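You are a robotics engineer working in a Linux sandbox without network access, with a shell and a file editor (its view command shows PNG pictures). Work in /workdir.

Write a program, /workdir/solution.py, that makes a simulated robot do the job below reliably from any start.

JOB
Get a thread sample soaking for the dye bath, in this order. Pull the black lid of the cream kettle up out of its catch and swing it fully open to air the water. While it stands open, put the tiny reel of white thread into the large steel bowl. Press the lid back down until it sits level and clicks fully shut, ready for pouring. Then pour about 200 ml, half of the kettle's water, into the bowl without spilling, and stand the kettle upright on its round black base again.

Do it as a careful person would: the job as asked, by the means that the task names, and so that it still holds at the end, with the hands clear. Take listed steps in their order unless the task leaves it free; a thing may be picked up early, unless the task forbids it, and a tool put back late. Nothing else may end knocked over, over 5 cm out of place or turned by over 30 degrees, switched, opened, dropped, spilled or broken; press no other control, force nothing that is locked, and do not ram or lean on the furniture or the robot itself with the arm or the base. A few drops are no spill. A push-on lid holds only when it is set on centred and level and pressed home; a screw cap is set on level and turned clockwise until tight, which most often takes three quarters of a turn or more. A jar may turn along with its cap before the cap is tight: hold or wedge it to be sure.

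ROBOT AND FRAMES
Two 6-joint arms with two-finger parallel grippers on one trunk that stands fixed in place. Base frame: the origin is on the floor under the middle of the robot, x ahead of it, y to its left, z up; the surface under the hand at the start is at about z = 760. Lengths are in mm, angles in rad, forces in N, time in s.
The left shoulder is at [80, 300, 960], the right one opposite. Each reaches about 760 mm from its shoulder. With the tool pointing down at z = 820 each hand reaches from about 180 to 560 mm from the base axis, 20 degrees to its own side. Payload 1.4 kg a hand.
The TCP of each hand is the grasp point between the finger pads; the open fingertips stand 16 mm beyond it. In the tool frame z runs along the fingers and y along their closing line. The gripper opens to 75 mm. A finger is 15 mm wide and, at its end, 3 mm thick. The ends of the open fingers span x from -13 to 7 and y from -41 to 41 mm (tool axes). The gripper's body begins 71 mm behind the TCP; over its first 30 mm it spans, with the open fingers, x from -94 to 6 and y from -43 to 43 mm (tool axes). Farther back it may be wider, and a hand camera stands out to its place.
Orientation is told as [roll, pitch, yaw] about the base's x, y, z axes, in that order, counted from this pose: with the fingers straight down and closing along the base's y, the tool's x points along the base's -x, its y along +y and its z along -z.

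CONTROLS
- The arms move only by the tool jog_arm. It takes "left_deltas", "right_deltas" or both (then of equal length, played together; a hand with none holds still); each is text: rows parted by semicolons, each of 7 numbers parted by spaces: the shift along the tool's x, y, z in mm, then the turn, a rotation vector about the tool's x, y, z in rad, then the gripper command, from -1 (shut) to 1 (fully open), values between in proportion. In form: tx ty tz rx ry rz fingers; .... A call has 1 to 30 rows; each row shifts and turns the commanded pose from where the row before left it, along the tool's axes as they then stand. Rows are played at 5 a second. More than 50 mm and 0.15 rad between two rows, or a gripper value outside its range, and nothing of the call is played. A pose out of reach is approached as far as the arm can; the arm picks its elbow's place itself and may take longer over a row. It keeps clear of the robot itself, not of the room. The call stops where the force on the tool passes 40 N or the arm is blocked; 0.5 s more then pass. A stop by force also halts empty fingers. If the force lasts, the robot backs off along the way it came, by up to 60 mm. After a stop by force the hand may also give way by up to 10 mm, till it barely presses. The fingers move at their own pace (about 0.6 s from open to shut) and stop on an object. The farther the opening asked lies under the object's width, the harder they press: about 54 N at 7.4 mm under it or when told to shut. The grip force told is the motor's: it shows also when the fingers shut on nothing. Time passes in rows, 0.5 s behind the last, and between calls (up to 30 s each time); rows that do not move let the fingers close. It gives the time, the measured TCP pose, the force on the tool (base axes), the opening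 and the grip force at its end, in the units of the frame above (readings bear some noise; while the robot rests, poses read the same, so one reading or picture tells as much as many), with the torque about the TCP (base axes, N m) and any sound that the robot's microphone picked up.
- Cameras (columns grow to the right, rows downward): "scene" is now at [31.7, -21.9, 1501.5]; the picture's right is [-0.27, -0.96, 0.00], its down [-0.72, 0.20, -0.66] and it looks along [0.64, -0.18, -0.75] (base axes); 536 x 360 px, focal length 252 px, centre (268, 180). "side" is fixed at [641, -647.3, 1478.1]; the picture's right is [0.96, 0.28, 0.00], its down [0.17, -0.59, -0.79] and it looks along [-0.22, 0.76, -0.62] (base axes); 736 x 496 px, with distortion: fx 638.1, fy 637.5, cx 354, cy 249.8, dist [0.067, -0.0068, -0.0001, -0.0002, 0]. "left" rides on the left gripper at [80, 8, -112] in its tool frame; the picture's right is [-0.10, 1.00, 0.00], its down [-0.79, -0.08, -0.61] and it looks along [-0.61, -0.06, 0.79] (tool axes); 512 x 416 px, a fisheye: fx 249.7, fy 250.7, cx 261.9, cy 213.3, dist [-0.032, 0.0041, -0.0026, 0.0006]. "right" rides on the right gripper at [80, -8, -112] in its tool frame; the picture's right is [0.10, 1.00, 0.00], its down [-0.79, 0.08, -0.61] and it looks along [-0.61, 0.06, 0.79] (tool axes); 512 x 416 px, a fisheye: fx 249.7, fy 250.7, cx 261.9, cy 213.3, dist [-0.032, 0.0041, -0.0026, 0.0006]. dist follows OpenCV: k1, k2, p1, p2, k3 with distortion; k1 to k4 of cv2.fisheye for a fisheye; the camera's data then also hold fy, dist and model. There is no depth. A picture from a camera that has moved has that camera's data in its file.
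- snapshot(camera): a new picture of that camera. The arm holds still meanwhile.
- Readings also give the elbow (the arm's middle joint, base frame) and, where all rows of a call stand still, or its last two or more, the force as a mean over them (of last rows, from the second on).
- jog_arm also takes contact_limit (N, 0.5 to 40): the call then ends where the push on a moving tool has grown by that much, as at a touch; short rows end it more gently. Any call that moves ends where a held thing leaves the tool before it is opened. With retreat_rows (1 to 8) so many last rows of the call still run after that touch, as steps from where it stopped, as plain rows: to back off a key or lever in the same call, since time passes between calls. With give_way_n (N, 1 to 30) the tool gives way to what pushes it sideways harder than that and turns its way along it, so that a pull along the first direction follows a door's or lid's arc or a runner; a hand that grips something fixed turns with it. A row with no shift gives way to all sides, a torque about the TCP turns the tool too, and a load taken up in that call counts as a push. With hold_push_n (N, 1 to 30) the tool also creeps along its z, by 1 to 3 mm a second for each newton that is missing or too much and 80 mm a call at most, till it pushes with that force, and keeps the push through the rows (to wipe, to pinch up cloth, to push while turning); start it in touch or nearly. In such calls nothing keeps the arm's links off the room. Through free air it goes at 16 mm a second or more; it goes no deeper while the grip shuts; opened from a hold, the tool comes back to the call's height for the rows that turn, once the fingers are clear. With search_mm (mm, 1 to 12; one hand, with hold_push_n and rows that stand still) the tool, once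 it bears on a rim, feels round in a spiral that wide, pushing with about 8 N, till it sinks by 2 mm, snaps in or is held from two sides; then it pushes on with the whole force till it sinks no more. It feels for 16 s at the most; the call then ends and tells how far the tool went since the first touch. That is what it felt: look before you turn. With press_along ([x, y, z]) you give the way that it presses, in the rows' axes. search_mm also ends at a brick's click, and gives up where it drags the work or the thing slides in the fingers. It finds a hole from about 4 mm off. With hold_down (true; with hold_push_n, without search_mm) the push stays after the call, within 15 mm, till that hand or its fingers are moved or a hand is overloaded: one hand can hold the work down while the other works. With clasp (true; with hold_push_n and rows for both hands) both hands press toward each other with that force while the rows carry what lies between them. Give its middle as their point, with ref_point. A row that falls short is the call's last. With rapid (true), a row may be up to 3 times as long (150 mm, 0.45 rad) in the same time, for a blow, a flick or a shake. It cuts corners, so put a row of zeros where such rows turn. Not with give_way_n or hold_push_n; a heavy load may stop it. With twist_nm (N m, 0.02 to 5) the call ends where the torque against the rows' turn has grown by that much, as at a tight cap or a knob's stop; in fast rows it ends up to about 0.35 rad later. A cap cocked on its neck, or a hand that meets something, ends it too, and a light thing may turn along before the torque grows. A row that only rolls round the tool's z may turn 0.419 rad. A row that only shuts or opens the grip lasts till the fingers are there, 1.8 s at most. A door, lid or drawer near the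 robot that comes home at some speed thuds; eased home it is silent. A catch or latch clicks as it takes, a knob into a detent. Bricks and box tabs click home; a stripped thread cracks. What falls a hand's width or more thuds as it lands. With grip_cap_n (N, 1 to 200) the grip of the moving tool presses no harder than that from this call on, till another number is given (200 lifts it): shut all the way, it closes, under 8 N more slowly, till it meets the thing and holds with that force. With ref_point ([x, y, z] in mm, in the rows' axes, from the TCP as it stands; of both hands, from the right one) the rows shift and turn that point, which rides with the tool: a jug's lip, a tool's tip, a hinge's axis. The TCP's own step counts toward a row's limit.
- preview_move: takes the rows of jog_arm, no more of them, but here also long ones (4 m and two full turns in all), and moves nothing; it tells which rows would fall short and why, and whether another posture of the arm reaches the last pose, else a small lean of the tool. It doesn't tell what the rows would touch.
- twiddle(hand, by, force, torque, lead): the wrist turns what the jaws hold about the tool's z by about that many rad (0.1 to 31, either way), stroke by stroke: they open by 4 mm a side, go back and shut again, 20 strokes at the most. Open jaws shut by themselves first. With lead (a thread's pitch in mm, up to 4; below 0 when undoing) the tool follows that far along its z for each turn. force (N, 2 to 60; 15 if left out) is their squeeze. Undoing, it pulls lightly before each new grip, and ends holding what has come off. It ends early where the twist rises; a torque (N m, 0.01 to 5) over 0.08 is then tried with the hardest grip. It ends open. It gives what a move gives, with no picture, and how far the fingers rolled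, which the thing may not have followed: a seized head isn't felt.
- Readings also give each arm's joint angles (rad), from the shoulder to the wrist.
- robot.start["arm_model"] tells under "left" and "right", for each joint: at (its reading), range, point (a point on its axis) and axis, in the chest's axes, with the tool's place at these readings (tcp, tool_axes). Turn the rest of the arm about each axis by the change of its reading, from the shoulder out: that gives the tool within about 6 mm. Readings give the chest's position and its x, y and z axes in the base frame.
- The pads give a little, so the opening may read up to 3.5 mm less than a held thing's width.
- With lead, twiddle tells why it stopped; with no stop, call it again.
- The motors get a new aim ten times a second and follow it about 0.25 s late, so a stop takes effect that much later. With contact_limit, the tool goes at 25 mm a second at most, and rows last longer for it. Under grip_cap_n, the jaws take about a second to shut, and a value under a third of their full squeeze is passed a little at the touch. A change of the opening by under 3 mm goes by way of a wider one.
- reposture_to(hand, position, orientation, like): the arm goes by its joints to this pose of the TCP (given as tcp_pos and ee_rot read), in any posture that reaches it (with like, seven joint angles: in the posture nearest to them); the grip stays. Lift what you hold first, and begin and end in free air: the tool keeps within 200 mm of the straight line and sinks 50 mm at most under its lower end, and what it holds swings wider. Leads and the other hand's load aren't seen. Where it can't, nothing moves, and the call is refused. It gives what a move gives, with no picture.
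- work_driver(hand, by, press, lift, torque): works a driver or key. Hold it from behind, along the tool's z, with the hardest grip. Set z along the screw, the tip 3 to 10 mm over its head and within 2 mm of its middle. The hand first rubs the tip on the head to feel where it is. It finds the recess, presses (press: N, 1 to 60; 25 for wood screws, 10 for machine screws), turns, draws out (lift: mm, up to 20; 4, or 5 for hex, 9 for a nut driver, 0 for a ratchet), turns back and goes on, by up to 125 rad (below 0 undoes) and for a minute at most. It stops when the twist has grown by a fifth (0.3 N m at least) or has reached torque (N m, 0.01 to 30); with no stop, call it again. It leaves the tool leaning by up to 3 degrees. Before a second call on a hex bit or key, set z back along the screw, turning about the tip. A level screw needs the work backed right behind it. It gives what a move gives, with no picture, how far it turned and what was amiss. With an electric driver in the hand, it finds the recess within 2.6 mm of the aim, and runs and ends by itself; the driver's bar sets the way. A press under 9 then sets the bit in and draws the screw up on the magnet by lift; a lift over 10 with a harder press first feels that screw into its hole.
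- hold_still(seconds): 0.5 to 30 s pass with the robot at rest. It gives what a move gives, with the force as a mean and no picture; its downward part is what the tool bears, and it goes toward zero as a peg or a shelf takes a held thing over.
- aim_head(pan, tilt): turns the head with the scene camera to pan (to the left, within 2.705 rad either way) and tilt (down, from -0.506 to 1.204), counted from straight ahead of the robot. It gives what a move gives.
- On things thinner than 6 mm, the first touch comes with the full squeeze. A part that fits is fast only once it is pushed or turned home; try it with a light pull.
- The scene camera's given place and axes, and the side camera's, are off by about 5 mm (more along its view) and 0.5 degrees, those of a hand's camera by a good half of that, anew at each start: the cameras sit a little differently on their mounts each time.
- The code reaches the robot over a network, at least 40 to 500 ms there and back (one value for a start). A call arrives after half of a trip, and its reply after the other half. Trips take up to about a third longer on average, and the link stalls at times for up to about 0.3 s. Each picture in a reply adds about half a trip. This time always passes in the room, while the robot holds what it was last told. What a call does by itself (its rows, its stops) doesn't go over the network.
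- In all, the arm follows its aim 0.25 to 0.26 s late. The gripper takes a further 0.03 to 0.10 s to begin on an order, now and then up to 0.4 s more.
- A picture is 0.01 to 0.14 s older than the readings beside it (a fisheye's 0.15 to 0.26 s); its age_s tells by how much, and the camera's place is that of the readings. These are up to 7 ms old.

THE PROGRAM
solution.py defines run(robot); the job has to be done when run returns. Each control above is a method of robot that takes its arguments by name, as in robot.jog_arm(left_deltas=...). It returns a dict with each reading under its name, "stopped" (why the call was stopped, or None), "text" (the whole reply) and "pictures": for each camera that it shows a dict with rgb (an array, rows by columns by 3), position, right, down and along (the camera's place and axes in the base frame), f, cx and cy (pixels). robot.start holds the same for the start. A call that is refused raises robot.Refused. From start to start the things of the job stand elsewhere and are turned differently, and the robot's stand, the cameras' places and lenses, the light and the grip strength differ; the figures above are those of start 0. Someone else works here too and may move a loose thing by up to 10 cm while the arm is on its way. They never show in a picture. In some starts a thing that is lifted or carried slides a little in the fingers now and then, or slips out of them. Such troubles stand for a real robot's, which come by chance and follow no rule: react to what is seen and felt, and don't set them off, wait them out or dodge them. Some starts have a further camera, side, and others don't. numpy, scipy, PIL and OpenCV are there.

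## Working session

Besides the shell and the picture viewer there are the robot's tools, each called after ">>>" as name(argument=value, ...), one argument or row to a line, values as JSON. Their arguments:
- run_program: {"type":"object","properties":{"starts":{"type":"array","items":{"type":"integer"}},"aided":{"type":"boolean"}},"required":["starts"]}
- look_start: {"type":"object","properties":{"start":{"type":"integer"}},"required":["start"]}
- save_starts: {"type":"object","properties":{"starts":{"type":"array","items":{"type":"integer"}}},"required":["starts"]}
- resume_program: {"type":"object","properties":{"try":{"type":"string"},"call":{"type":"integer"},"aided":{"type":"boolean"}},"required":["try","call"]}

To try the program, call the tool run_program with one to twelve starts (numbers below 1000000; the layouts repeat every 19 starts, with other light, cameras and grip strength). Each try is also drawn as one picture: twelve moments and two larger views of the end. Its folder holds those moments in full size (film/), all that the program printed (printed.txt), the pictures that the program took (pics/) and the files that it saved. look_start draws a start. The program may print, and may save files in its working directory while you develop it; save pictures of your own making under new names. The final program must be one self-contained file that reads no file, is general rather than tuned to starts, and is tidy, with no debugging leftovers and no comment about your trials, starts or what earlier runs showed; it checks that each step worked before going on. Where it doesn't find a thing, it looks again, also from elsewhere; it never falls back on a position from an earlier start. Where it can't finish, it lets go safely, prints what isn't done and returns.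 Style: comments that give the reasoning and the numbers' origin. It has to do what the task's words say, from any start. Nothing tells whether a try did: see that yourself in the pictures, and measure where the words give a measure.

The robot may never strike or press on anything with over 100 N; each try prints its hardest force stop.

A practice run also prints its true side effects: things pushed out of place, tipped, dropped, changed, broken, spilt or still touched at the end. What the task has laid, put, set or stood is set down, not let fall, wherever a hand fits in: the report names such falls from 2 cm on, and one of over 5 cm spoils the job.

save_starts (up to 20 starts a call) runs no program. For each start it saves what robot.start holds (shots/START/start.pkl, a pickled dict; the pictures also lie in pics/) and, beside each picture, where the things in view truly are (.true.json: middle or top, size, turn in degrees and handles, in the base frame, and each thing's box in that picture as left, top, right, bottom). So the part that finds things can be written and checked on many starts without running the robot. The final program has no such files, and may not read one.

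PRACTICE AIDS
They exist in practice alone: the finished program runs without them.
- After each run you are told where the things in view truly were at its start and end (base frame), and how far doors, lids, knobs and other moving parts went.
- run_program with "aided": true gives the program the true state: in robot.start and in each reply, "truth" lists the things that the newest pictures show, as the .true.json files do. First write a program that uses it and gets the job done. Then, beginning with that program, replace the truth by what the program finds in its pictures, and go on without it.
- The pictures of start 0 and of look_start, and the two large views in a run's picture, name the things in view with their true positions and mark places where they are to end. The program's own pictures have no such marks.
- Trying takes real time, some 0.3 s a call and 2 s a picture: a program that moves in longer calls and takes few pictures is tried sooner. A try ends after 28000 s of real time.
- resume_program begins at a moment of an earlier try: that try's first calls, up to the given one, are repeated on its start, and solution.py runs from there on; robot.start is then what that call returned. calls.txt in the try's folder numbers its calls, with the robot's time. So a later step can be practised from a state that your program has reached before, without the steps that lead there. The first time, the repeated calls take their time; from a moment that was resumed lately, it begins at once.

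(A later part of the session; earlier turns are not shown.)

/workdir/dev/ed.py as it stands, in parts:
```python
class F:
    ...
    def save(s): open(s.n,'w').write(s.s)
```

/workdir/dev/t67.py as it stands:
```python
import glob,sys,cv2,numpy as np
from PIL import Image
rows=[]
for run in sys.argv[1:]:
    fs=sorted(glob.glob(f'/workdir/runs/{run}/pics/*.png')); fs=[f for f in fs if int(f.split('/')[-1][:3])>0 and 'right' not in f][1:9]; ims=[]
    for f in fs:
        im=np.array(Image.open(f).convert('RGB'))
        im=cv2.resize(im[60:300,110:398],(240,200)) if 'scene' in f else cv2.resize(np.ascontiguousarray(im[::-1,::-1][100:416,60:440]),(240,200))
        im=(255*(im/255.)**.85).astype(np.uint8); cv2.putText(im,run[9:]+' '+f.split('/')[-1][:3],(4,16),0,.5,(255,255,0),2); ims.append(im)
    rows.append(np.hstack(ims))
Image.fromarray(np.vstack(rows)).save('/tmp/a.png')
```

>>> run_program(
  starts=[970864,668852,962232,937871,570663,861482,911570,376049,543107,646768,816180,808703],
  aided=false,
)

```text
start 970864: the program ran to its end; ended at 289 s after 181 calls; force stops 0; side effects: none; picture: runs/062_start970864/film.png
truly, at the start (base frame, mm): kettle lid middle [611.0, -143.0, 975.0], turned to -0.0 degrees (shut 0.0, open 82.0); thread spool middle [461.0, 237.0, 781.0], turned -60.0 degrees; dye bowl middle [645.0, 112.0, 822.0], turned -10.0 degrees; kettle middle [610.0, -171.0, 874.0], turned -90.0 degrees; kettle switch middle [513.0, -195.0, 798.0], turned to 0.0 degrees (shut 0.0, open 14.0); kettle plug middle [590.0, -380.0, 781.0], turned -90.0 degrees; kettle base cord middle [619.0, -268.0, 769.0]; kettle base middle [610.0, -140.0, 771.0], turned -90.0 degrees; ball winder core middle [790.0, -180.0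, 807.0], turned -90.0 degrees
truly, at the end (base frame, mm): kettle lid middle [614.0, -147.0, 975.0], turned to -0.0 degrees (shut 0.0, open 82.0); thread spool middle [683.0, 105.0, 778.0], turned 139.0 degrees; dye bowl middle [645.0, 112.0, 822.0], turned -10.0 degrees; kettle middle [613.0, -175.0, 874.0], turned -92.0 degrees; kettle plug middle [590.0, -380.0, 781.0], turned -90.0 degrees; kettle switch middle [516.0, -196.0, 798.0], turned to 0.0 degrees (shut 0.0, open 14.0); kettle base cord middle [619.0, -268.0, 769.0]
truly, parts that move: kettle lid turns from 0 (shut) to 82 (open) degrees: -0 at the start, -0 to 82 on the way, -0 at the end; kettle switch turns from 0 (shut) to 14 (open) degrees: 0 at the start, 0 to 0 on the way, 0 at the end; ball winder crank turns from 0 (shut) to 360 (open) degrees: 0 at the start, 0 to 0 on the way, 0 at the end; ball winder chuck turns from 0 (shut) to 360 (open) degrees: 0 at the start, 0 to 0 on the way, 0 at the end
done

start 668852: the program ran to its end; ended at 288 s after 174 calls; force stops 0; side effects: none; picture: runs/062_start668852/film.png
truly, at the start (base frame, mm): kettle lid middle [611.0, -93.0, 975.0], turned to -0.0 degrees (shut 0.0, open 82.0); thread spool middle [439.0, 192.0, 781.0], turned 16.0 degrees; dye bowl middle [630.0, 170.0, 822.0], turned -90.0 degrees; kettle middle [610.0, -121.0, 874.0], turned -90.0 degrees; kettle switch middle [513.0, -145.0, 798.0], turned to 0.0 degrees (shut 0.0, open 14.0); kettle plug middle [590.0, -330.0, 781.0], turned -90.0 degrees; kettle base cord middle [619.0, -218.0, 769.0]; kettle base middle [610.0, -90.0, 771.0], turned -90.0 degrees; ball winder crank middle [710.0, -570.0, 823.0], turned to 0.0 degrees (shut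 0.0, open 360.0); ball winder core middle [790.0, -130.0, 807.0], turned -90.0 degrees
truly, at the end (base frame, mm): kettle lid middle [613.0, -92.0, 975.0], turned to -0.0 degrees (shut 0.0, open 82.0); thread spool middle [651.0, 176.0, 778.0], turned -41.0 degrees; dye bowl middle [630.0, 170.0, 822.0], turned -90.0 degrees; kettle middle [612.0, -120.0, 874.0], turned -89.0 degrees; kettle plug middle [590.0, -330.0, 781.0], turned -90.0 degrees; kettle switch middle [516.0, -145.0, 798.0], turned to 0.0 degrees (shut 0.0, open 14.0); ball winder crank middle [710.0, -570.0, 823.0], turned to 0.0 degrees (shut 0.0, open 360.0); kettle base cord middle [619.0, -218.0, 769.0]
truly, parts that move: kettle lid turns from 0 (shut) to 82 (open) degrees: -0 at the start, -0 to 82 on the way, -0 at the end; kettle switch turns from 0 (shut) to 14 (open) degrees: 0 at the start, 0 to 0 on the way, 0 at the end; ball winder crank turns from 0 (shut) to 360 (open) degrees: 0 at the start, 0 to 0 on the way, 0 at the end; ball winder chuck turns from 0 (shut) to 360 (open) degrees: 0 at the start, 0 to 0 on the way, 0 at the end
done

start 962232: the program ran to its end; ended at 300 s after 188 calls; force stops 0; side effects: none; picture: runs/062_start962232/film.png
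truly, at the start (base frame, mm): kettle lid middle [561.0, -93.0, 975.0], turned to -0.0 degrees (shut 0.0, open 82.0); thread spool middle [342.0, 359.0, 781.0], turned -43.0 degrees; dye bowl middle [561.0, 171.0, 822.0], turned -100.0 degrees; kettle middle [560.0, -121.0, 874.0], turned -90.0 degrees; kettle plug middle [540.0, -330.0, 781.0], turned -90.0 degrees; kettle switch middle [463.0, -145.0, 798.0], turned to 0.0 degrees (shut 0.0, open 14.0); kettle base cord middle [569.0, -218.0, 769.0]; kettle base middle [560.0, -90.0, 771.0], turned -90.0 degrees; ball winder crank middle [660.0, -570.0, 823.0], turned to 0.0 degrees (shut 0.0, open 360.0); ball winder core middle [740.0, -130.0, 807.0], turned -90.0 degrees; ball winder core middle [800.0, -210.0, 807.0], turned -90.0 degrees
truly, at the end (base frame, mm): kettle lid middle [565.0, -95.0, 975.0], turned to -0.0 degrees (shut 0.0, open 82.0); thread spool middle [594.0, 173.0, 778.0], turned 136.0 degrees; dye bowl middle [561.0, 171.0, 822.0], turned -100.0 degrees; kettle middle [565.0, -123.0, 874.0], turned -89.0 degrees; kettle plug middle [540.0, -330.0, 781.0], turned -90.0 degrees; ball winder crank middle [660.0, -570.0, 823.0], turned to 0.0 degrees (shut 0.0, open 360.0); kettle switch middle [469.0, -149.0, 798.0], turned to 0.0 degrees (shut 0.0, open 14.0); kettle base cord middle [569.0, -218.0, 769.0]
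truly, parts that move: kettle lid turns from 0 (shut) to 82 (open) degrees: -0 at the start, -0 to 82 on the way, -0 at the end; kettle switch turns from 0 (shut) to 14 (open) degrees: 0 at the start, 0 to 0 on the way, 0 at the end; ball winder crank turns from 0 (shut) to 360 (open) degrees: 0 at the start, 0 to 0 on the way, 0 at the end; ball winder chuck turns from 0 (shut) to 360 (open) degrees: 0 at the start, 0 to 0 on the way, 0 at the end; spool winder run key slides from 0 (shut) to 2 (open) mm: -0 at the start, -0 to -0 on the way, -0 at the end
done

start 937871: the program ran to its end; ended at 281 s after 179 calls; force stops 0; side effects: none; picture: runs/062_start937871/film.png
truly, at the start (base frame, mm): kettle lid middle [561.0, -143.0, 975.0], turned to -0.0 degrees (shut 0.0, open 82.0); thread spool middle [412.0, 253.0, 781.0], turned 74.0 degrees; dye bowl middle [590.0, 125.0, 822.0], turned 174.0 degrees; kettle middle [560.0, -171.0, 874.0], turned -90.0 degrees; kettle switch middle [463.0, -195.0, 798.0], turned to 0.0 degrees (shut 0.0, open 14.0); kettle plug middle [540.0, -380.0, 781.0], turned -90.0 degrees; kettle base cord middle [569.0, -268.0, 769.0]; kettle base middle [560.0, -140.0, 771.0], turned -90.0 degrees; ball winder core middle [740.0, -180.0, 807.0], turned -90.0 degrees; ball winder core middle [800.0, -260.0, 807.0], turned -90.0 degrees; taut yarn hank middle [676.0, 600.0, 813.0], turned -90.0 degrees; ball winder crank middle [660.0, -620.0, 823.0], turned to 0.0 degrees (shut 0.0, open 360.0)
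truly, at the end (base frame, mm): kettle lid middle [564.0, -143.0, 975.0], turned to -0.0 degrees (shut 0.0, open 82.0); thread spool middle [628.0, 118.0, 778.0], turned -34.0 degrees; dye bowl middle [590.0, 125.0, 822.0], turned 174.0 degrees; kettle middle [564.0, -171.0, 874.0], turned -88.0 degrees; kettle plug middle [540.0, -380.0, 781.0], turned -90.0 degrees; kettle switch middle [469.0, -198.0, 798.0], turned to 0.0 degrees (shut 0.0, open 14.0); kettle base cord middle [569.0, -268.0, 769.0]; ball winder crank middle [660.0, -620.0, 823.0], turned to 0.0 degrees (shut 0.0, open 360.0); taut yarn hank middle [676.0, 600.0, 813.0], turned -90.0 degrees
truly, parts that move: kettle lid turns from 0 (shut) to 82 (open) degrees: -0 at the start, -0 to 82 on the way, -0 at the end; kettle switch turns from 0 (shut) to 14 (open) degrees: 0 at the start, 0 to 0 on the way, 0 at the end; ball winder crank turns from 0 (shut) to 360 (open) degrees: 0 at the start, 0 to 0 on the way, 0 at the end; ball winder chuck turns from 0 (shut) to 360 (open) degrees: 0 at the start, 0 to 0 on the way, 0 at the end; spool winder run key slides from 0 (shut) to 2 (open) mm: -0 at the start, -0 to -0 on the way, -0 at the end
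done

start 570663: the program ran to its end; ended at 306 s after 179 calls; force stops 0; side effects: none; picture: runs/062_start570663/film.png
truly, at the start (base frame, mm): kettle lid middle [511.0, -143.0, 975.0], turned to -0.0 degrees (shut 0.0, open 82.0); thread spool middle [352.0, 285.0, 781.0], turned -145.0 degrees; dye bowl middle [520.0, 107.0, 822.0], turned -84.0 degrees; kettle middle [510.0, -171.0, 874.0], turned -90.0 degrees; kettle switch middle [413.0, -195.0, 798.0], turned to 0.0 degrees (shut 0.0, open 14.0); kettle plug middle [490.0, -380.0, 781.0], turned -90.0 degrees; kettle base cord middle [519.0, -268.0, 769.0]; kettle base middle [510.0, -140.0, 771.0], turned -90.0 degrees; ball winder core middle [690.0, -180.0, 807.0], turned -90.0 degrees; ball winder core middle [750.0, -260.0, 807.0], turned -90.0 degrees; taut yarn hank middle [626.0, 600.0, 813.0], turned -90.0 degrees; ball winder crank middle [610.0, -620.0, 823.0], turned to 0.0 degrees (shut 0.0, open 360.0); empty spool middle [750.0, -40.0, 811.0], turned -90.0 degrees; ball winder chuck middle [760.0, -548.0, 811.0], turned to 0.0 degrees (shut 0.0, open 360.0)
truly, at the end (base frame, mm): kettle lid middle [511.0, -141.0, 975.0], turned to -0.0 degrees (shut 0.0, open 82.0); thread spool middle [535.0, 108.0, 778.0], turned 121.0 degrees; dye bowl middle [520.0, 107.0, 822.0], turned -84.0 degrees; kettle middle [511.0, -169.0, 874.0], turned -89.0 degrees; kettle plug middle [490.0, -380.0, 781.0], turned -90.0 degrees; kettle switch middle [415.0, -195.0, 798.0], turned to 0.0 degrees (shut 0.0, open 14.0); kettle base cord middle [519.0, -268.0, 769.0]; ball winder crank middle [610.0, -620.0, 823.0], turned to 0.0 degrees (shut 0.0, open 360.0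); taut yarn hank middle [626.0, 600.0, 813.0], turned -90.0 degrees; kettle base middle [510.0, -140.0, 771.0], turned -90.0 degrees
truly, parts that move: kettle lid turns from 0 (shut) to 82 (open) degrees: -0 at the start, -0 to 82 on the way, -0 at the end; kettle switch turns from 0 (shut) to 14 (open) degrees: 0 at the start, 0 to 0 on the way, 0 at the end; ball winder crank turns from 0 (shut) to 360 (open) degrees: 0 at the start, 0 to 0 on the way, 0 at the end; ball winder chuck turns from 0 (shut) to 360 (open) degrees: 0 at the start, 0 to 0 on the way, 0 at the end
done

start 861482: the program ran to its end; ended at 325 s after 186 calls; force stops 0; side effects: none; picture: runs/062_start861482/film.png
truly, at the start (base frame, mm): kettle lid middle [611.0, -143.0, 975.0], turned to -0.0 degrees (shut 0.0, open 82.0); thread spool middle [394.0, 193.0, 781.0], turned 99.0 degrees; dye bowl middle [654.0, 111.0, 822.0], turned -171.0 degrees; kettle middle [610.0, -171.0, 874.0], turned -90.0 degrees; kettle switch middle [513.0, -195.0, 798.0], turned to 0.0 degrees (shut 0.0, open 14.0); kettle plug middle [590.0, -380.0, 781.0], turned -90.0 degrees; kettle base cord middle [619.0, -268.0, 769.0]; kettle base middle [610.0, -140.0, 771.0], turned -90.0 degrees; ball winder core middle [790.0, -180.0, 807.0], turned -90.0 degrees; taut yarn hank middle [726.0, 600.0, 813.0], turned -90.0 degrees
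truly, at the end (base frame, mm): kettle lid middle [613.0, -142.0, 975.0], turned to -0.0 degrees (shut 0.0, open 82.0); thread spool middle [688.0, 113.0, 778.0], turned -59.0 degrees; dye bowl middle [654.0, 111.0, 822.0], turned -171.0 degrees; kettle middle [614.0, -170.0, 874.0], turned -88.0 degrees; kettle plug middle [590.0, -380.0, 781.0], turned -90.0 degrees; kettle switch middle [518.0, -197.0, 798.0], turned to 0.0 degrees (shut 0.0, open 14.0); kettle base cord middle [619.0, -268.0, 769.0]
truly, parts that move: kettle lid turns from 0 (shut) to 82 (open) degrees: -0 at the start, -0 to 82 on the way, -0 at the end; kettle switch turns from 0 (shut) to 14 (open) degrees: 0 at the start, 0 to 0 on the way, 0 at the end; ball winder crank turns from 0 (shut) to 360 (open) degrees: 0 at the start, 0 to 0 on the way, 0 at the end; ball winder chuck turns from 0 (shut) to 360 (open) degrees: 0 at the start, 0 to 0 on the way, 0 at the end
done

start 911570: the program ran to its end; ended at 287 s after 178 calls; force stops 0; side effects: none; picture: runs/062_start911570/film.png
truly, at the start (base frame, mm): kettle lid middle [611.0, -143.0, 975.0], turned to -0.0 degrees (shut 0.0, open 82.0); thread spool middle [454.0, 37.0, 781.0], turned -80.0 degrees; dye bowl middle [637.0, 129.0, 822.0], turned 172.0 degrees; kettle middle [610.0, -171.0, 874.0], turned -90.0 degrees; kettle switch middle [513.0, -195.0, 798.0], turned to 0.0 degrees (shut 0.0, open 14.0); kettle plug middle [590.0, -380.0, 781.0], turned -90.0 degrees; kettle base cord middle [619.0, -268.0, 769.0]; kettle base middle [610.0, -140.0, 771.0], turned -90.0 degrees; ball winder core middle [790.0, -180.0, 807.0], turned -90.0 degrees
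truly, at the end (base frame, mm): kettle lid middle [614.0, -145.0, 975.0], turned to -0.0 degrees (shut 0.0, open 82.0); thread spool middle [666.0, 144.0, 778.0], turned 129.0 degrees; dye bowl middle [637.0, 129.0, 822.0], turned 172.0 degrees; kettle middle [614.0, -173.0, 874.0], turned -89.0 degrees; kettle plug middle [590.0, -380.0, 781.0], turned -90.0 degrees; kettle switch middle [518.0, -198.0, 798.0], turned to 0.0 degrees (shut 0.0, open 14.0); kettle base cord middle [619.0, -268.0, 769.0]
truly, parts that move: kettle lid turns from 0 (shut) to 82 (open) degrees: -0 at the start, -0 to 82 on the way, -0 at the end; kettle switch turns from 0 (shut) to 14 (open) degrees: 0 at the start, 0 to 0 on the way, 0 at the end; ball winder crank turns from 0 (shut) to 360 (open) degrees: 0 at the start, 0 to 0 on the way, 0 at the end; ball winder chuck turns from 0 (shut) to 360 (open) degrees: 0 at the start, 0 to 0 on the way, 0 at the end; spool winder run key slides from 0 (shut) to 2 (open) mm: -0 at the start, -0 to -0 on the way, -0 at the end
done

start 376049: the program ran to its end; ended at 291 s after 173 calls; force stops 0; side effects: none; picture: runs/062_start376049/film.png
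truly, at the start (base frame, mm): kettle lid middle [611.0, -93.0, 975.0], turned to -0.0 degrees (shut 0.0, open 82.0); thread spool middle [449.0, 92.0, 781.0], turned 157.0 degrees; dye bowl middle [667.0, 194.0, 822.0], turned 6.0 degrees; kettle middle [610.0, -121.0, 874.0], turned -90.0 degrees; kettle switch middle [513.0, -145.0, 798.0], turned to 0.0 degrees (shut 0.0, open 14.0); kettle plug middle [590.0, -330.0, 781.0], turned -90.0 degrees; kettle base cord middle [619.0, -218.0, 769.0]; kettle base middle [610.0, -90.0, 771.0], turned -90.0 degrees; ball winder crank middle [710.0, -570.0, 823.0], turned to 0.0 degrees (shut 0.0, open 360.0); ball winder core middle [790.0, -130.0, 807.0], turned -90.0 degrees
truly, at the end (base frame, mm): kettle lid middle [610.0, -96.0, 975.0], turned to -0.0 degrees (shut 0.0, open 82.0); thread spool middle [702.0, 192.0, 778.0], turned -40.0 degrees; dye bowl middle [667.0, 194.0, 822.0], turned 6.0 degrees; kettle middle [608.0, -124.0, 874.0], turned -95.0 degrees; kettle plug middle [590.0, -330.0, 781.0], turned -90.0 degrees; kettle switch middle [509.0, -140.0, 798.0], turned to 0.0 degrees (shut 0.0, open 14.0); ball winder crank middle [710.0, -570.0, 823.0], turned to 0.0 degrees (shut 0.0, open 360.0); kettle base cord middle [619.0, -218.0, 769.0]
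truly, parts that move: kettle lid turns from 0 (shut) to 82 (open) degrees: -0 at the start, -0 to 82 on the way, -0 at the end; kettle switch turns from 0 (shut) to 14 (open) degrees: 0 at the start, 0 to 0 on the way, 0 at the end; ball winder crank turns from 0 (shut) to 360 (open) degrees: 0 at the start, 0 to 0 on the way, 0 at the end; ball winder chuck turns from 0 (shut) to 360 (open) degrees: 0 at the start, 0 to 0 on the way, 0 at the end; spool winder run key slides from 0 (shut) to 2 (open) mm: -0 at the start, -0 to -0 on the way, -0 at the end; counter zero key slides from 0 (shut) to 2 (open) mm: -0 at the start, -0 to -0 on the way, -0 at the end
done

start 543107: the program ran to its end; ended at 316 s after 196 calls; force stops 0; side effects: none; picture: runs/062_start543107/film.png
truly, at the start (base frame, mm): kettle lid middle [561.0, -143.0, 975.0], turned to -0.0 degrees (shut 0.0, open 82.0); thread spool middle [405.0, 132.0, 781.0], turned 65.0 degrees; dye bowl middle [580.0, 120.0, 822.0], turned -90.0 degrees; kettle middle [560.0, -171.0, 874.0], turned -90.0 degrees; kettle base top [560.0, -140.0, 777.0], turned 0.0 degrees; kettle switch middle [463.0, -195.0, 798.0], turned to 0.0 degrees (shut 0.0, open 14.0); kettle plug middle [540.0, -380.0, 781.0], turned -90.0 degrees; kettle base cord middle [569.0, -268.0, 769.0]; kettle base middle [560.0, -140.0, 771.0], turned -90.0 degrees; ball winder core middle [740.0, -180.0, 807.0], turned -90.0 degrees; ball winder core middle [800.0, -260.0, 807.0], turned -90.0 degrees; taut yarn hank middle [676.0, 600.0, 813.0], turned -90.0 degrees; ball winder crank middle [660.0, -620.0, 823.0], turned to 0.0 degrees (shut 0.0, open 360.0)
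truly, at the end (base frame, mm): kettle lid middle [560.0, -144.0, 975.0], turned to -0.0 degrees (shut 0.0, open 82.0); thread spool middle [619.0, 116.0, 778.0], turned -34.0 degrees; dye bowl middle [580.0, 120.0, 822.0], turned -90.0 degrees; kettle middle [560.0, -172.0, 874.0], turned -89.0 degrees; kettle plug middle [540.0, -380.0, 781.0], turned -90.0 degrees; kettle switch middle [464.0, -197.0, 798.0], turned to 0.0 degrees (shut 0.0, open 14.0); kettle base cord middle [569.0, -268.0, 769.0]; ball winder crank middle [660.0, -620.0, 823.0], turned to 0.0 degrees (shut 0.0, open 360.0); taut yarn hank middle [676.0, 600.0, 813.0], turned -90.0 degrees
truly, parts that move: kettle lid turns from 0 (shut) to 82 (open) degrees: -0 at the start, -0 to 82 on the way, -0 at the end; kettle switch turns from 0 (shut) to 14 (open) degrees: 0 at the start, 0 to 0 on the way, 0 at the end; ball winder crank turns from 0 (shut) to 360 (open) degrees: 0 at the start, 0 to 0 on the way, 0 at the end; ball winder chuck turns from 0 (shut) to 360 (open) degrees: 0 at the start, 0 to 0 on the way, 0 at the end
put the reel into the bowl: the thing is not where it was
done

start 646768: the program ran to its end; ended at 290 s after 178 calls; force stops 0; side effects: none; picture: runs/062_start646768/film.png
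truly, at the start (base frame, mm): kettle lid middle [611.0, -143.0, 975.0], turned to -0.0 degrees (shut 0.0, open 82.0); thread spool middle [418.0, 323.0, 781.0], turned -120.0 degrees; dye bowl middle [630.0, 120.0, 822.0], turned -90.0 degrees; kettle middle [610.0, -171.0, 874.0], turned -90.0 degrees; kettle switch middle [513.0, -195.0, 798.0], turned to 0.0 degrees (shut 0.0, open 14.0); kettle plug middle [590.0, -380.0, 781.0], turned -90.0 degrees; kettle base cord middle [619.0, -268.0, 769.0]; kettle base middle [610.0, -140.0, 771.0], turned -90.0 degrees; ball winder core middle [790.0, -180.0, 807.0], turned -90.0 degrees
truly, at the end (base frame, mm): kettle lid middle [614.0, -143.0, 975.0], turned to -0.0 degrees (shut 0.0, open 82.0); thread spool middle [658.0, 122.0, 778.0], turned 144.0 degrees; dye bowl middle [630.0, 120.0, 822.0], turned -90.0 degrees; kettle middle [613.0, -170.0, 874.0], turned -91.0 degrees; kettle plug middle [590.0, -380.0, 781.0], turned -90.0 degrees; kettle switch middle [516.0, -194.0, 798.0], turned to 0.0 degrees (shut 0.0, open 14.0); kettle base cord middle [619.0, -268.0, 769.0]
truly, parts that move: kettle lid turns from 0 (shut) to 82 (open) degrees: -0 at the start, -0 to 82 on the way, -0 at the end; kettle switch turns from 0 (shut) to 14 (open) degrees: 0 at the start, 0 to 0 on the way, 0 at the end; ball winder crank turns from 0 (shut) to 360 (open) degrees: 0 at the start, 0 to 0 on the way, 0 at the end; ball winder chuck turns from 0 (shut) to 360 (open) degrees: 0 at the start, 0 to 0 on the way, 0 at the end; spool winder run key slides from 0 (shut) to 2 (open) mm: -0 at the start, -0 to -0 on the way, -0 at the end
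done

start 816180: the program ran to its end; ended at 310 s after 200 calls; force stops 0; side effects: none; picture: runs/062_start816180/film.png
truly, at the start (base frame, mm): kettle lid middle [611.0, -143.0, 975.0], turned to -0.0 degrees (shut 0.0, open 82.0); thread spool middle [399.0, 265.0, 781.0], turned -158.0 degrees; dye bowl middle [640.0, 106.0, 822.0], turned 4.0 degrees; kettle middle [610.0, -171.0, 874.0], turned -90.0 degrees; kettle switch middle [513.0, -195.0, 798.0], turned to 0.0 degrees (shut 0.0, open 14.0); kettle plug middle [590.0, -380.0, 781.0], turned -90.0 degrees; kettle base cord middle [619.0, -268.0, 769.0]; kettle base middle [610.0, -140.0, 771.0], turned -90.0 degrees; ball winder core middle [790.0, -180.0, 807.0], turned -90.0 degrees
truly, at the end (base frame, mm): kettle lid middle [611.0, -144.0, 975.0], turned to -0.0 degrees (shut 0.0, open 82.0); thread spool middle [671.0, 110.0, 778.0], turned 134.0 degrees; dye bowl middle [640.0, 106.0, 822.0], turned 4.0 degrees; kettle middle [610.0, -172.0, 874.0], turned -91.0 degrees; kettle plug middle [590.0, -380.0, 781.0], turned -90.0 degrees; kettle switch middle [513.0, -194.0, 798.0], turned to 0.0 degrees (shut 0.0, open 14.0); kettle base cord middle [619.0, -268.0, 769.0]
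truly, parts that move: kettle lid turns from 0 (shut) to 82 (open) degrees: -0 at the start, -0 to 82 on the way, -0 at the end; kettle switch turns from 0 (shut) to 14 (open) degrees: 0 at the start, 0 to 0 on the way, 0 at the end; ball winder crank turns from 0 (shut) to 360 (open) degrees: 0 at the start, 0 to 0 on the way, 0 at the end; ball winder chuck turns from 0 (shut) to 360 (open) degrees: 0 at the start, 0 to 0 on the way, 0 at the end; spool winder run key slides from 0 (shut) to 2 (open) mm: -0 at the start, -0 to -0 on the way, -0 at the end
open the lid: the lid is not fully open
done

start 808703: the program ran to its end; ended at 252 s after 171 calls; force stops 0; side effects: none; picture: runs/062_start808703/film.png
truly, at the start (base frame, mm): kettle lid middle [561.0, -193.0, 975.0], turned to -0.0 degrees (shut 0.0, open 82.0); thread spool middle [413.0, 156.0, 781.0], turned 133.0 degrees; dye bowl middle [603.0, 82.0, 822.0], turned 83.0 degrees; kettle middle [560.0, -221.0, 874.0], turned -90.0 degrees; kettle base top [560.0, -190.0, 777.0], turned 0.0 degrees; kettle switch middle [463.0, -245.0, 798.0], turned to 0.0 degrees (shut 0.0, open 14.0); kettle base cord middle [569.0, -318.0, 769.0]; kettle plug middle [540.0, -430.0, 781.0], turned -90.0 degrees; kettle base middle [560.0, -190.0, 771.0], turned -90.0 degrees; ball winder core middle [740.0, -230.0, 807.0], turned -90.0 degrees; taut yarn hank middle [676.0, 550.0, 813.0], turned -90.0 degrees; ball winder core middle [800.0, -310.0, 807.0], turned -90.0 degrees
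truly, at the end (base frame, mm): kettle lid middle [561.0, -194.0, 975.0], turned to -0.0 degrees (shut 0.0, open 82.0); thread spool middle [630.0, 87.0, 778.0], turned -59.0 degrees; dye bowl middle [603.0, 82.0, 822.0], turned 83.0 degrees; kettle middle [565.0, -222.0, 874.0], turned -82.0 degrees; kettle base top [560.0, -190.0, 777.0], turned 0.0 degrees; kettle plug middle [540.0, -430.0, 781.0], turned -90.0 degrees; kettle switch middle [472.0, -259.0, 798.0], turned to 0.0 degrees (shut 0.0, open 14.0); kettle base cord middle [569.0, -318.0, 769.0]; taut yarn hank middle [676.0, 550.0, 813.0], turned -90.0 degrees; kettle base middle [560.0, -190.0, 771.0], turned -90.0 degrees; ball winder crank middle [660.0, -670.0, 823.0], turned to 0.0 degrees (shut 0.0, open 360.0)
truly, parts that move: kettle lid turns from 0 (shut) to 82 (open) degrees: -0 at the start, -0 to 82 on the way, -0 at the end; kettle switch turns from 0 (shut) to 14 (open) degrees: 0 at the start, 0 to 0 on the way, 0 at the end; ball winder crank turns from 0 (shut) to 360 (open) degrees: 0 at the start, 0 to 0 on the way, 0 at the end; ball winder chuck turns from 0 (shut) to 360 (open) degrees: 0 at the start, 0 to 0 on the way, 0 at the end; spool winder run key slides from 0 (shut) to 2 (open) mm: -0 at the start, -0 to -0 on the way, -0 at the end; counter zero key slides from 0 (shut) to 2 (open) mm: -0 at the start, -0 to -0 on the way, -0 at the end
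done
```

```bash
cd /workdir; md5sum solution.py dev/final_v4.py; ls runs | grep -E '^06'; ls runs/062_start816180 runs/062_start816180/film; ls runs/062_start816180/pics/*.png | xargs -n1 basename | tr '\n' ' '; echo; cat dev/t48.py
```

```text
8a490021edc24fb9af995f63ab61d177  solution.py
8a490021edc24fb9af995f63ab61d177  dev/final_v4.py
061_start30022
061_start30057
061_start30077
061_start30097
061_start30104
061_start450413
062_start376049
062_start543107
062_start570663
062_start646768
062_start668852
062_start808703
062_start816180
062_start861482
062_start911570
062_start937871
062_start962232
062_start970864
runs/062_start816180:
calls.txt
film
film.png
pics
printed.txt
solution.py

runs/062_start816180/film:
00_0s.png
01_19s.png
02_43s.png
03_62s.png
04_86s.png
05_105s.png
06_129s.png
07_154s.png
08_186s.png
09_213s.png
10_271s.png
11_310s.png
000_left.png 000_right.png 000_scene.png 000_side.png 007_scene.png 010_right.png 012_right.png 016_right.png 019_right.png 030_right.png 035_scene.png 038_right.png 040_right.png 044_right.png 047_right.png 060_right.png 065_scene.png 068_scene.png 070_left.png 075_left.png 077_left.png 087_left.png 091_left.png 103_left.png 108_scene.png 112_right.png 115_right.png 118_right.png 121_right.png 133_right.png 138_scene.png 142_left.png 145_right.png 148_right.png 155_left.png 157_left.png 159_left.png 161_left.png 163_left.png 166_left.png 168_left.png 170_left.png 172_left.png 174_left.png 176_left.png 179_left.png 181_left.png 183_left.png 185_left.png 187_left.png 189_left.png 191_left.png 194_left.png 196_left.png 198_left.png 200_left.png 202_left.png 204_left.png 206_left.png 208_left.png 211_left.png 213_left.png 215_left.png 217_left.png 219_left.png 221_left.png 223_left.png 225_left.png 230_left.png 
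exec(open('/workdir/dev/show.py').read().split("if __name__")[0])
ims=[]
for d in sorted(glob.glob(f'/workdir/runs/{sys.argv[1]}*')):
    L=pickle.load(open(d+'/log.pkl','rb'))
    E=[e for e in L if e['camera']=='left' and e['fits'] and e['fits'][0]['name']=='bowl_shape' and e['read']['left_tcp_pos'][0]>430]
    row=[]
    for e in (E[-2],E[-1]):
        f=e['fits'][0]; v=logview(e); v.pose=Pose(*f['view']); B=Pose(*f['pose'])
        # unwrap the bowl's inner wall: rows = height, columns = angle
        zs=np.arange(3,45,0.15); a=np.radians(np.arange(0,360,.6)); r=np.interp(zs,WALL[:,1],WALL[:,0])
        P=np.stack([r[:,None]*np.cos(a),r[:,None]*np.sin(a),zs[:,None]+0*a],-1)
        im=sample(v.rgb,v.project(B(P)))[::-1]; im=np.clip((im-60)*1.3,0,255).astype(np.uint8).copy()
        for z in range(5,45,5):
            y=len(zs)-1-int((z-3)/.15); cv2.line(im,(0,y),(10,y),(255,0,0)); cv2.putText(im,str(z),(12,y+4),0,.35,(255,0,0))
        c=v.project(B(UP*10)).astype(int); crop=cv2.resize(v.rgb[max(c[1]-70,0):c[1]+70,c[0]-70:c[0]+70].astype(np.uint8),(280,280),interpolation=cv2.INTER_CUBIC)
        row.append(np.hstack([crop,im]))
    ims.append(np.hstack([row[0][:,:280],row[1]]))
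from PIL import Image
Image.fromarray(np.vstack(ims)).save('/tmp/a.png')
zs=np.arange(3,40,.1); r=np.interp(zs,WALL[:,1],WALL[:,0]); V=np.cumsum(np.pi*r*r*.1)/1000
print([(z,round(float(np.interp(z,zs,V)))) for z in (14,16,17,18,19,20,22,24)])
```

View /workdir/runs/062_start816180/film.png

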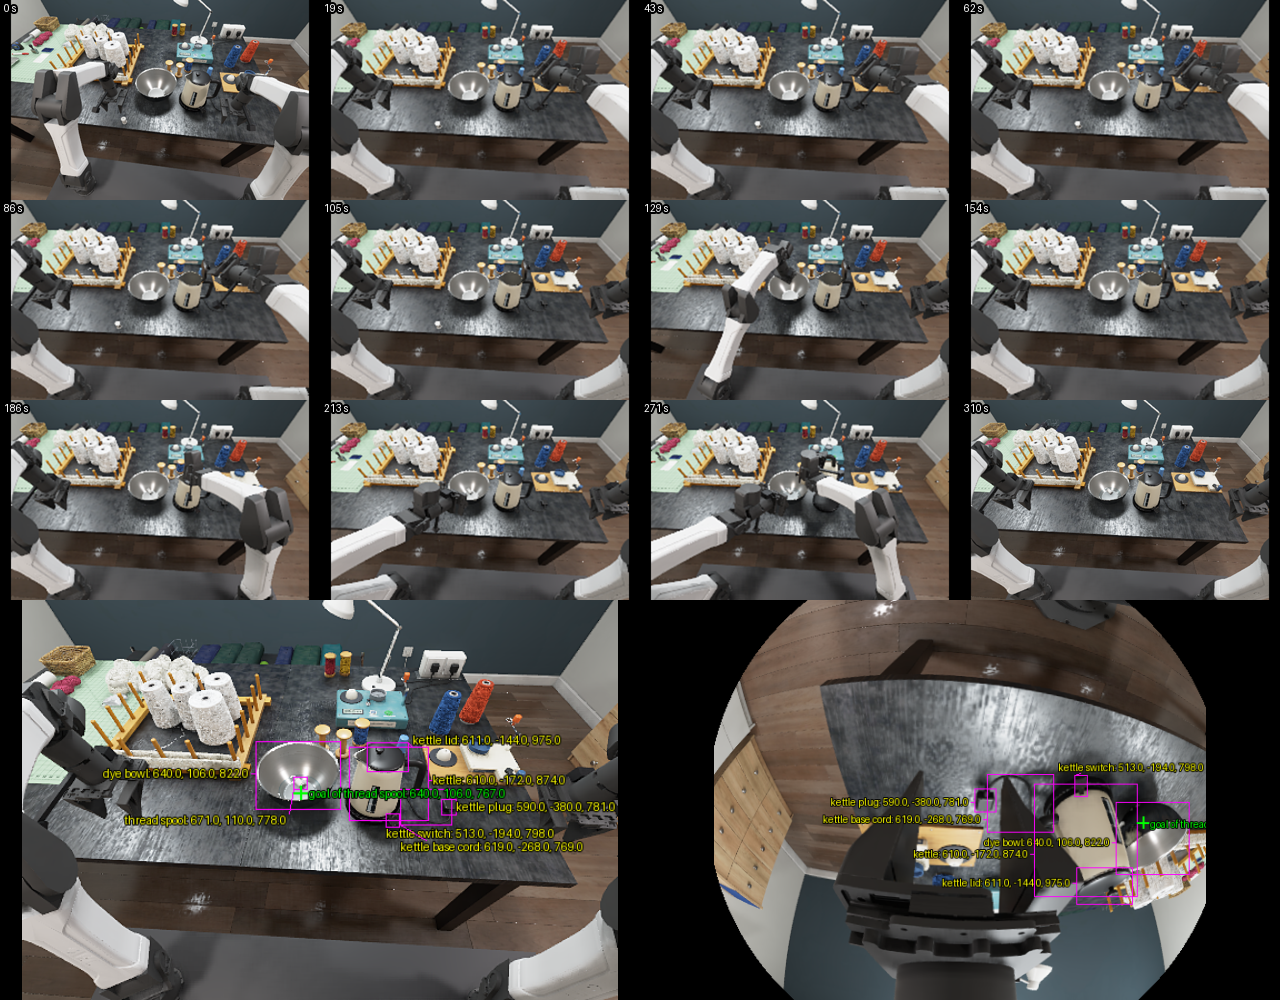

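```bash
cd /workdir/dev; python3 - <<'EOF'
import numpy as np,cv2
from PIL import Image
R='/workdir/runs/062_start816180/pics/'
rows=[]
for ns in ((10,12,16,19,30),(38,40,44,47,60)):
    ims=[]
    for n in ns:
        im=np.array(Image.open(f'{R}{n:03d}_right.png').convert('RGB'))[::-1,::-1][90:400,70:430]
        im=np.ascontiguousarray((255*(im/255.)**.6).astype(np.uint8)); cv2.putText(im,str(n),(4,16),0,.55,(255,255,0),2); ims.append(im)
    rows.append(np.hstack(ims))
Image.fromarray(np.vstack(rows)).save('/tmp/a.png')
EOF
sed -n 1,56p ../runs/062_start816180/calls.txt | tr '\n' ';'; cp /tmp/a.png /tmp/a1.png; python3 t67.py 062_start543107; cp /tmp/a.png /tmp/a2.png
```

```text
1 1.5 s jog_arm;2 3.5 s jog_arm;3 4.9 s jog_arm;4 6.9 s jog_arm;5 8.0 s aim_head;6 8.1 s snapshot;7 19.2 s jog_arm;8 19.4 s snapshot;9 22.3 s jog_arm;10 22.4 s snapshot;11 24.3 s jog_arm;12 25.1 s jog_arm;13 25.2 s snapshot;14 27.3 s jog_arm;15 28.2 s jog_arm;16 28.3 s snapshot;17 30.3 s jog_arm;18 31.5 s jog_arm;19 37.0 s jog_arm;20 38.0 s jog_arm;21 40.0 s jog_arm;22 42.0 s jog_arm;23 42.8 s jog_arm;24 42.9 s snapshot;25 46.3 s jog_arm;26 49.3 s jog_arm;27 50.4 s aim_head;28 50.5 s snapshot;29 61.9 s jog_arm;30 62.0 s snapshot;31 65.0 s jog_arm;32 65.1 s snapshot;33 67.2 s jog_arm;34 68.0 s jog_arm;35 68.1 s snapshot;36 70.1 s jog_arm;37 70.9 s jog_arm;38 71.0 s snapshot;39 72.8 s jog_arm;40 73.6 s jog_arm;41 75.2 s jog_arm;42 80.6 s jog_arm;43 81.6 s jog_arm;44 83.6 s jog_arm;45 85.6 s jog_arm;46 86.4 s jog_arm;47 87.2 s jog_arm;48 87.3 s snapshot;49 90.6 s jog_arm;50 93.6 s jog_arm;51 94.7 s aim_head;52 94.8 s snapshot;53 104.8 s aim_head;54 104.9 s snapshot;55 107.7 s jog_arm;56 107.8 s snapshot;
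```

View /tmp/a1.png

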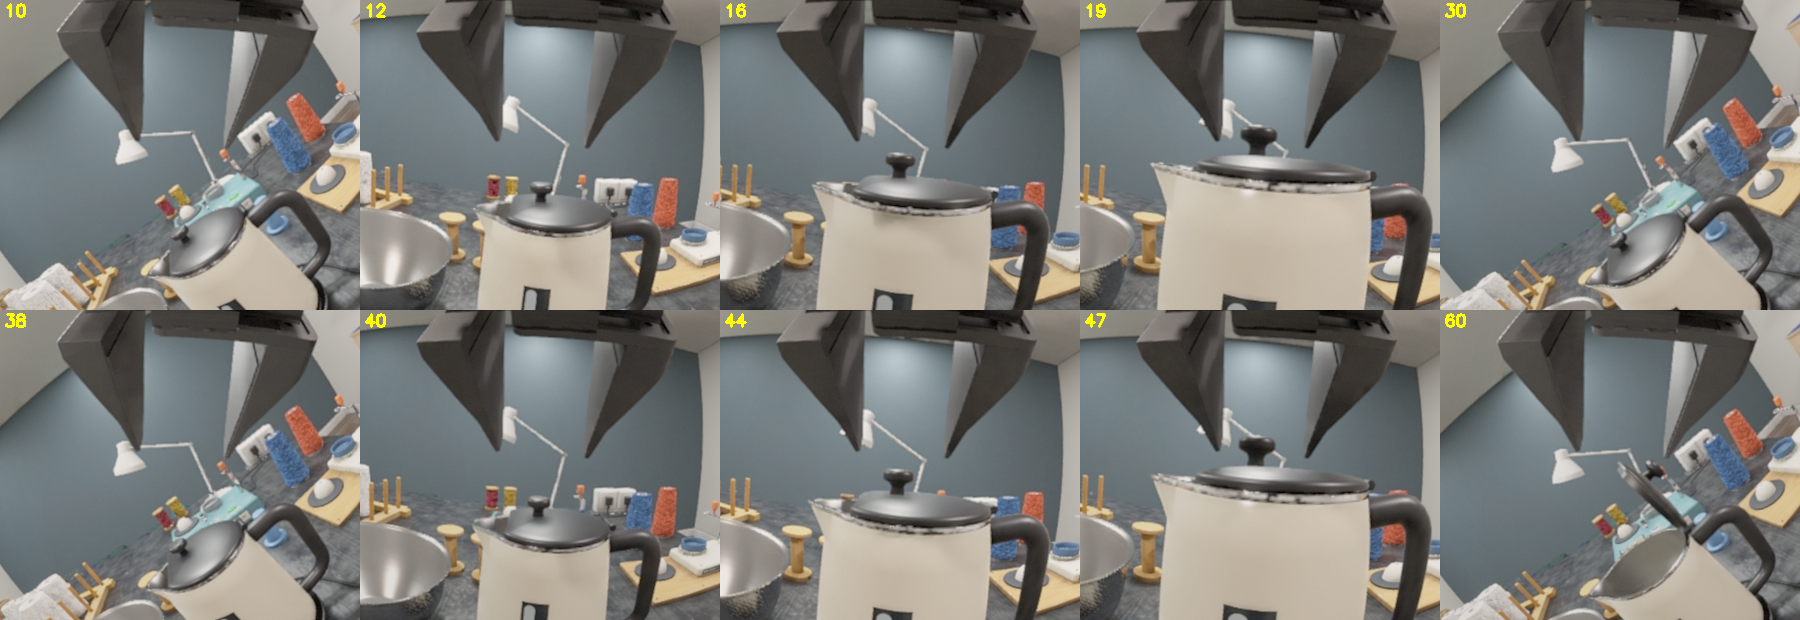

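View /tmp/a2.png

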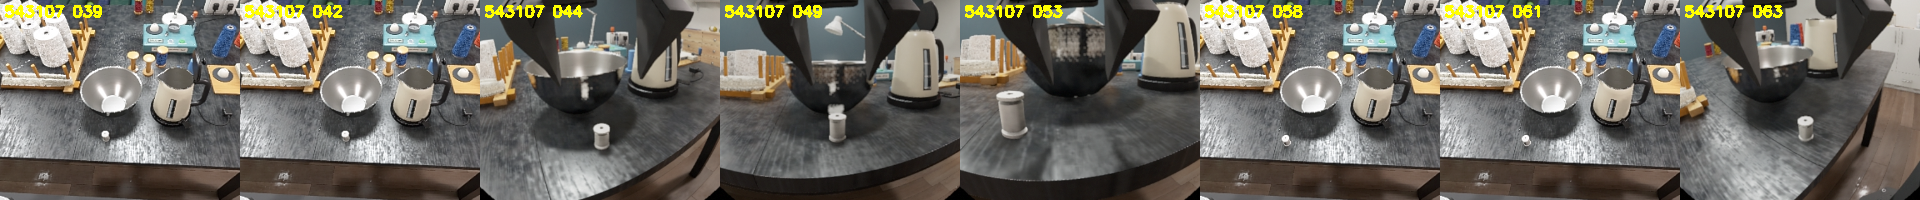

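```bash
cd /workdir; cat > solution.py <<'EOF'
def run(robot):
    print(robot.start['text'])
    robot.snapshot(camera='right')
    robot.snapshot(camera='scene')
EOF
```

```text
(no output)
```

>>> resume_program(
  try="062_start816180",
  call=18,
  aided=true,
)

```text
start 816180: the program ran to its end; ended at 32 s after 2 calls; force stops 0; side effects: kettle lid is still touched; picture: runs/063_start816180/film.png
truly, at the start (base frame, mm): kettle lid middle [611.0, -143.0, 975.0], turned to -0.0 degrees (shut 0.0, open 82.0); thread spool middle [399.0, 265.0, 781.0], turned -158.0 degrees; dye bowl middle [640.0, 106.0, 822.0], turned 4.0 degrees; kettle middle [610.0, -171.0, 874.0], turned -90.0 degrees; kettle switch middle [513.0, -195.0, 798.0], turned to 0.0 degrees (shut 0.0, open 14.0); kettle plug middle [590.0, -380.0, 781.0], turned -90.0 degrees; kettle base cord middle [619.0, -268.0, 769.0]; kettle base middle [610.0, -140.0, 771.0], turned -90.0 degrees; ball winder core middle [790.0, -180.0, 807.0], turned -90.0 degrees
truly, at the end (base frame, mm): kettle lid middle [610.0, -144.0, 975.0], turned to 0.6 degrees (shut 0.0, open 82.0); thread spool middle [399.0, 265.0, 781.0], turned -158.0 degrees; dye bowl middle [640.0, 106.0, 822.0], turned 4.0 degrees; kettle middle [610.0, -172.0, 874.0], turned -90.0 degrees; kettle switch middle [514.0, -196.0, 798.0], turned to 0.0 degrees (shut 0.0, open 14.0); kettle base middle [610.0, -140.0, 771.0], turned -90.0 degrees; kettle base cord middle [619.0, -268.0, 769.0]; ball winder core middle [790.0, -180.0, 807.0], turned -90.0 degrees; empty spool middle [850.0, -40.0, 811.0], turned -90.0 degrees; kettle plug middle [590.0, -380.0, 781.0], turned -90.0 degrees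; ball winder core middle [850.0, -260.0, 807.0], turned -90.0 degrees; empty spool middle [870.0, 40.0, 811.0], turned -90.0 degrees; full spool middle [920.0, -110.0, 811.0], turned -90.0 degrees
truly, parts that move: kettle lid turns from 0 (shut) to 82 (open) degrees: -0 at the start, -0 to 0.6 on the way, 0.6 at the end; kettle switch turns from 0 (shut) to 14 (open) degrees: 0 at the start, 0 to 0 on the way, 0 at the end
time_s: 31.4
left_tcp_pos: [338.9, 449.7, 1029.1]
left_ee_rot: [0.005, -0.162, 0.003]
left_wrist_force: [-0.8, -0.2, 0.0]
left_mean force: [0.02, -0.27, -0.53]
left_wrist_torque: [0.03, 0.0, 0.04]
left_opening: 75.1
left_grasp_force: 0.0
left_joint angles: [-0.468, 0.206, 0.0, 1.386, 1.401, 1.503, -0.459]
left_elbow: [123.8, 332.6, 1218.0]
right_tcp_pos: [601.3, -126.6, 1000.4]
right_ee_rot: [0.028, -1.15, -0.166]
right_wrist_force: [-1.5, 0.2, 1.6]
right_mean force: [-3.58, -0.64, 0.91]
right_wrist_torque: [-0.11, 0.07, -0.03]
right_opening: 22.6
right_grasp_force: 58.7
right_joint angles: [0.436, 0.468, 0.0, 1.552, 0.04, 2.087, 0.269]
right_elbow: [186.4, -240.8, 1194.4]
right joints allow a turn about the tool's z of: [1.745, -2.269]
chest position: [-0.0, -0.3, 960.0]
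chest axes: [[1.0, 0.0, 0.0001], [0.0, 1.0, 0.0], [-0.0001, 0.0, 1.0]]
head pan, tilt: [0.051, 0.902]
```

>>> resume_program(
  try="062_start816180",
  call=19,
  aided=true,
)

```text
start 816180: the program ran to its end; ended at 37 s after 2 calls; force stops 0; side effects: kettle lid is still touched; picture: runs/064_start816180/film.png
truly, at the start (base frame, mm): kettle lid middle [611.0, -143.0, 975.0], turned to -0.0 degrees (shut 0.0, open 82.0); thread spool middle [399.0, 265.0, 781.0], turned -158.0 degrees; dye bowl middle [640.0, 106.0, 822.0], turned 4.0 degrees; kettle middle [610.0, -171.0, 874.0], turned -90.0 degrees; kettle switch middle [513.0, -195.0, 798.0], turned to 0.0 degrees (shut 0.0, open 14.0); kettle plug middle [590.0, -380.0, 781.0], turned -90.0 degrees; kettle base cord middle [619.0, -268.0, 769.0]; kettle base middle [610.0, -140.0, 771.0], turned -90.0 degrees; ball winder core middle [790.0, -180.0, 807.0], turned -90.0 degrees
truly, at the end (base frame, mm): kettle lid middle [608.0, -202.0, 1033.0], turned to 82.0 degrees (shut 0.0, open 82.0); thread spool middle [399.0, 265.0, 781.0], turned -158.0 degrees; dye bowl middle [640.0, 106.0, 822.0], turned 4.0 degrees; kettle middle [609.0, -175.0, 875.0], turned -90.0 degrees; kettle switch middle [513.0, -197.0, 798.0], turned to 0.0 degrees (shut 0.0, open 14.0); kettle base cord middle [619.0, -268.0, 769.0]; kettle base middle [610.0, -140.0, 772.0], turned -90.0 degrees; kettle plug middle [590.0, -380.0, 781.0], turned -90.0 degrees; ball winder core middle [790.0, -180.0, 807.0], turned -90.0 degrees; ball winder core middle [850.0, -260.0, 807.0], turned -90.0 degrees; empty spool middle [850.0, -40.0, 811.0], turned -90.0 degrees; full spool middle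 [920.0, -110.0, 811.0], turned -90.0 degrees
truly, parts that move: kettle lid turns from 0 (shut) to 82 (open) degrees: -0 at the start, -0 to 82 on the way, 82 at the end; kettle switch turns from 0 (shut) to 14 (open) degrees: 0 at the start, 0 to 0 on the way, 0 at the end
time_s: 36.8
left_tcp_pos: [339.0, 449.7, 1029.2]
left_ee_rot: [0.005, -0.164, 0.003]
left_wrist_force: [-0.8, -0.3, 0.0]
left_wrist_torque: [0.03, 0.03, 0.04]
left_opening: 75.1
left_grasp_force: 0.0
left_joint angles: [-0.468, 0.206, 0.0, 1.386, 1.401, 1.503, -0.459]
left_elbow: [124.0, 333.1, 1218.8]
right_tcp_pos: [600.7, -222.0, 1053.9]
right_ee_rot: [1.443, -0.042, -1.166]
right_wrist_force: [4.3, 0.6, 2.6]
right_wrist_torque: [-0.46, 0.33, -0.09]
right_opening: 22.7
right_grasp_force: 57.9
right_joint angles: [-0.066, 0.356, 0.0, 1.951, -0.595, 1.11, 1.464]
right_elbow: [171.3, -308.5, 1208.0]
right joints allow a turn about the tool's z of: [0.524, -3.491]
chest position: [0.1, -0.3, 960.0]
chest axes: [[1.0, 0.0, 0.0], [0.0, 1.0, 0.0], [0.0, 0.0, 1.0]]
head pan, tilt: [0.051, 0.902]
```

>>> resume_program(
  try="062_start816180",
  call=41,
  aided=true,
)

```text
start 816180: the program ran to its end; ended at 74 s after 2 calls; force stops 0; side effects: kettle lid is still touched; picture: runs/065_start816180/film.png
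truly, at the start (base frame, mm): kettle lid middle [611.0, -143.0, 975.0], turned to -0.0 degrees (shut 0.0, open 82.0); thread spool middle [399.0, 265.0, 781.0], turned -158.0 degrees; dye bowl middle [640.0, 106.0, 822.0], turned 4.0 degrees; kettle middle [610.0, -171.0, 874.0], turned -90.0 degrees; kettle switch middle [513.0, -195.0, 798.0], turned to 0.0 degrees (shut 0.0, open 14.0); kettle plug middle [590.0, -380.0, 781.0], turned -90.0 degrees; kettle base cord middle [619.0, -268.0, 769.0]; kettle base middle [610.0, -140.0, 771.0], turned -90.0 degrees; ball winder core middle [790.0, -180.0, 807.0], turned -90.0 degrees
truly, at the end (base frame, mm): kettle lid middle [610.0, -144.0, 975.0], turned to 0.4 degrees (shut 0.0, open 82.0); thread spool middle [399.0, 265.0, 781.0], turned -158.0 degrees; dye bowl middle [640.0, 106.0, 822.0], turned 4.0 degrees; kettle middle [610.0, -172.0, 874.0], turned -90.0 degrees; kettle switch middle [513.0, -197.0, 798.0], turned to 0.0 degrees (shut 0.0, open 14.0); kettle base middle [610.0, -140.0, 771.0], turned -90.0 degrees; kettle base cord middle [619.0, -268.0, 769.0]; ball winder core middle [790.0, -180.0, 807.0], turned -90.0 degrees; empty spool middle [850.0, -40.0, 811.0], turned -90.0 degrees; kettle plug middle [590.0, -380.0, 781.0], turned -90.0 degrees; ball winder core middle [850.0, -260.0, 807.0], turned -90.0 degrees; empty spool middle [870.0, 40.0, 811.0], turned -90.0 degrees; full spool middle [920.0, -110.0, 811.0], turned -90.0 degrees
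truly, parts that move: kettle lid turns from 0 (shut) to 82 (open) degrees: -0 at the start, -0 to 82 on the way, 0.4 at the end; kettle switch turns from 0 (shut) to 14 (open) degrees: 0 at the start, 0 to 0 on the way, 0 at the end
time_s: 74.1
left_tcp_pos: [339.2, 449.9, 1029.7]
left_ee_rot: [0.005, -0.166, 0.003]
left_wrist_force: [-0.6, 0.0, 0.3]
left_mean force: [0.15, -0.07, -0.19]
left_wrist_torque: [0.03, -0.01, 0.03]
left_opening: 75.1
left_grasp_force: 0.0
left_joint angles: [-0.468, 0.204, 0.0, 1.384, 1.401, 1.501, -0.459]
left_elbow: [123.8, 332.6, 1218.0]
right_tcp_pos: [603.6, -127.6, 1002.8]
right_ee_rot: [0.096, -1.147, -0.23]
right_wrist_force: [-3.5, -1.6, -0.2]
right_mean force: [-4.2, -1.56, -0.36]
right_wrist_torque: [-0.01, 0.03, -0.02]
right_opening: 22.5
right_grasp_force: 58.7
right_joint angles: [0.428, 0.468, 0.0, 1.543, 0.047, 2.07, 0.291]
right_elbow: [186.4, -241.8, 1194.4]
right joints allow a turn about the tool's z of: [1.745, -2.269]
chest position: [0.1, -0.3, 960.0]
chest axes: [[1.0, 0.0, 0.0], [0.0, 1.0, 0.0], [0.0, 0.0, 1.0]]
head pan, tilt: [0.051, 0.902]
```

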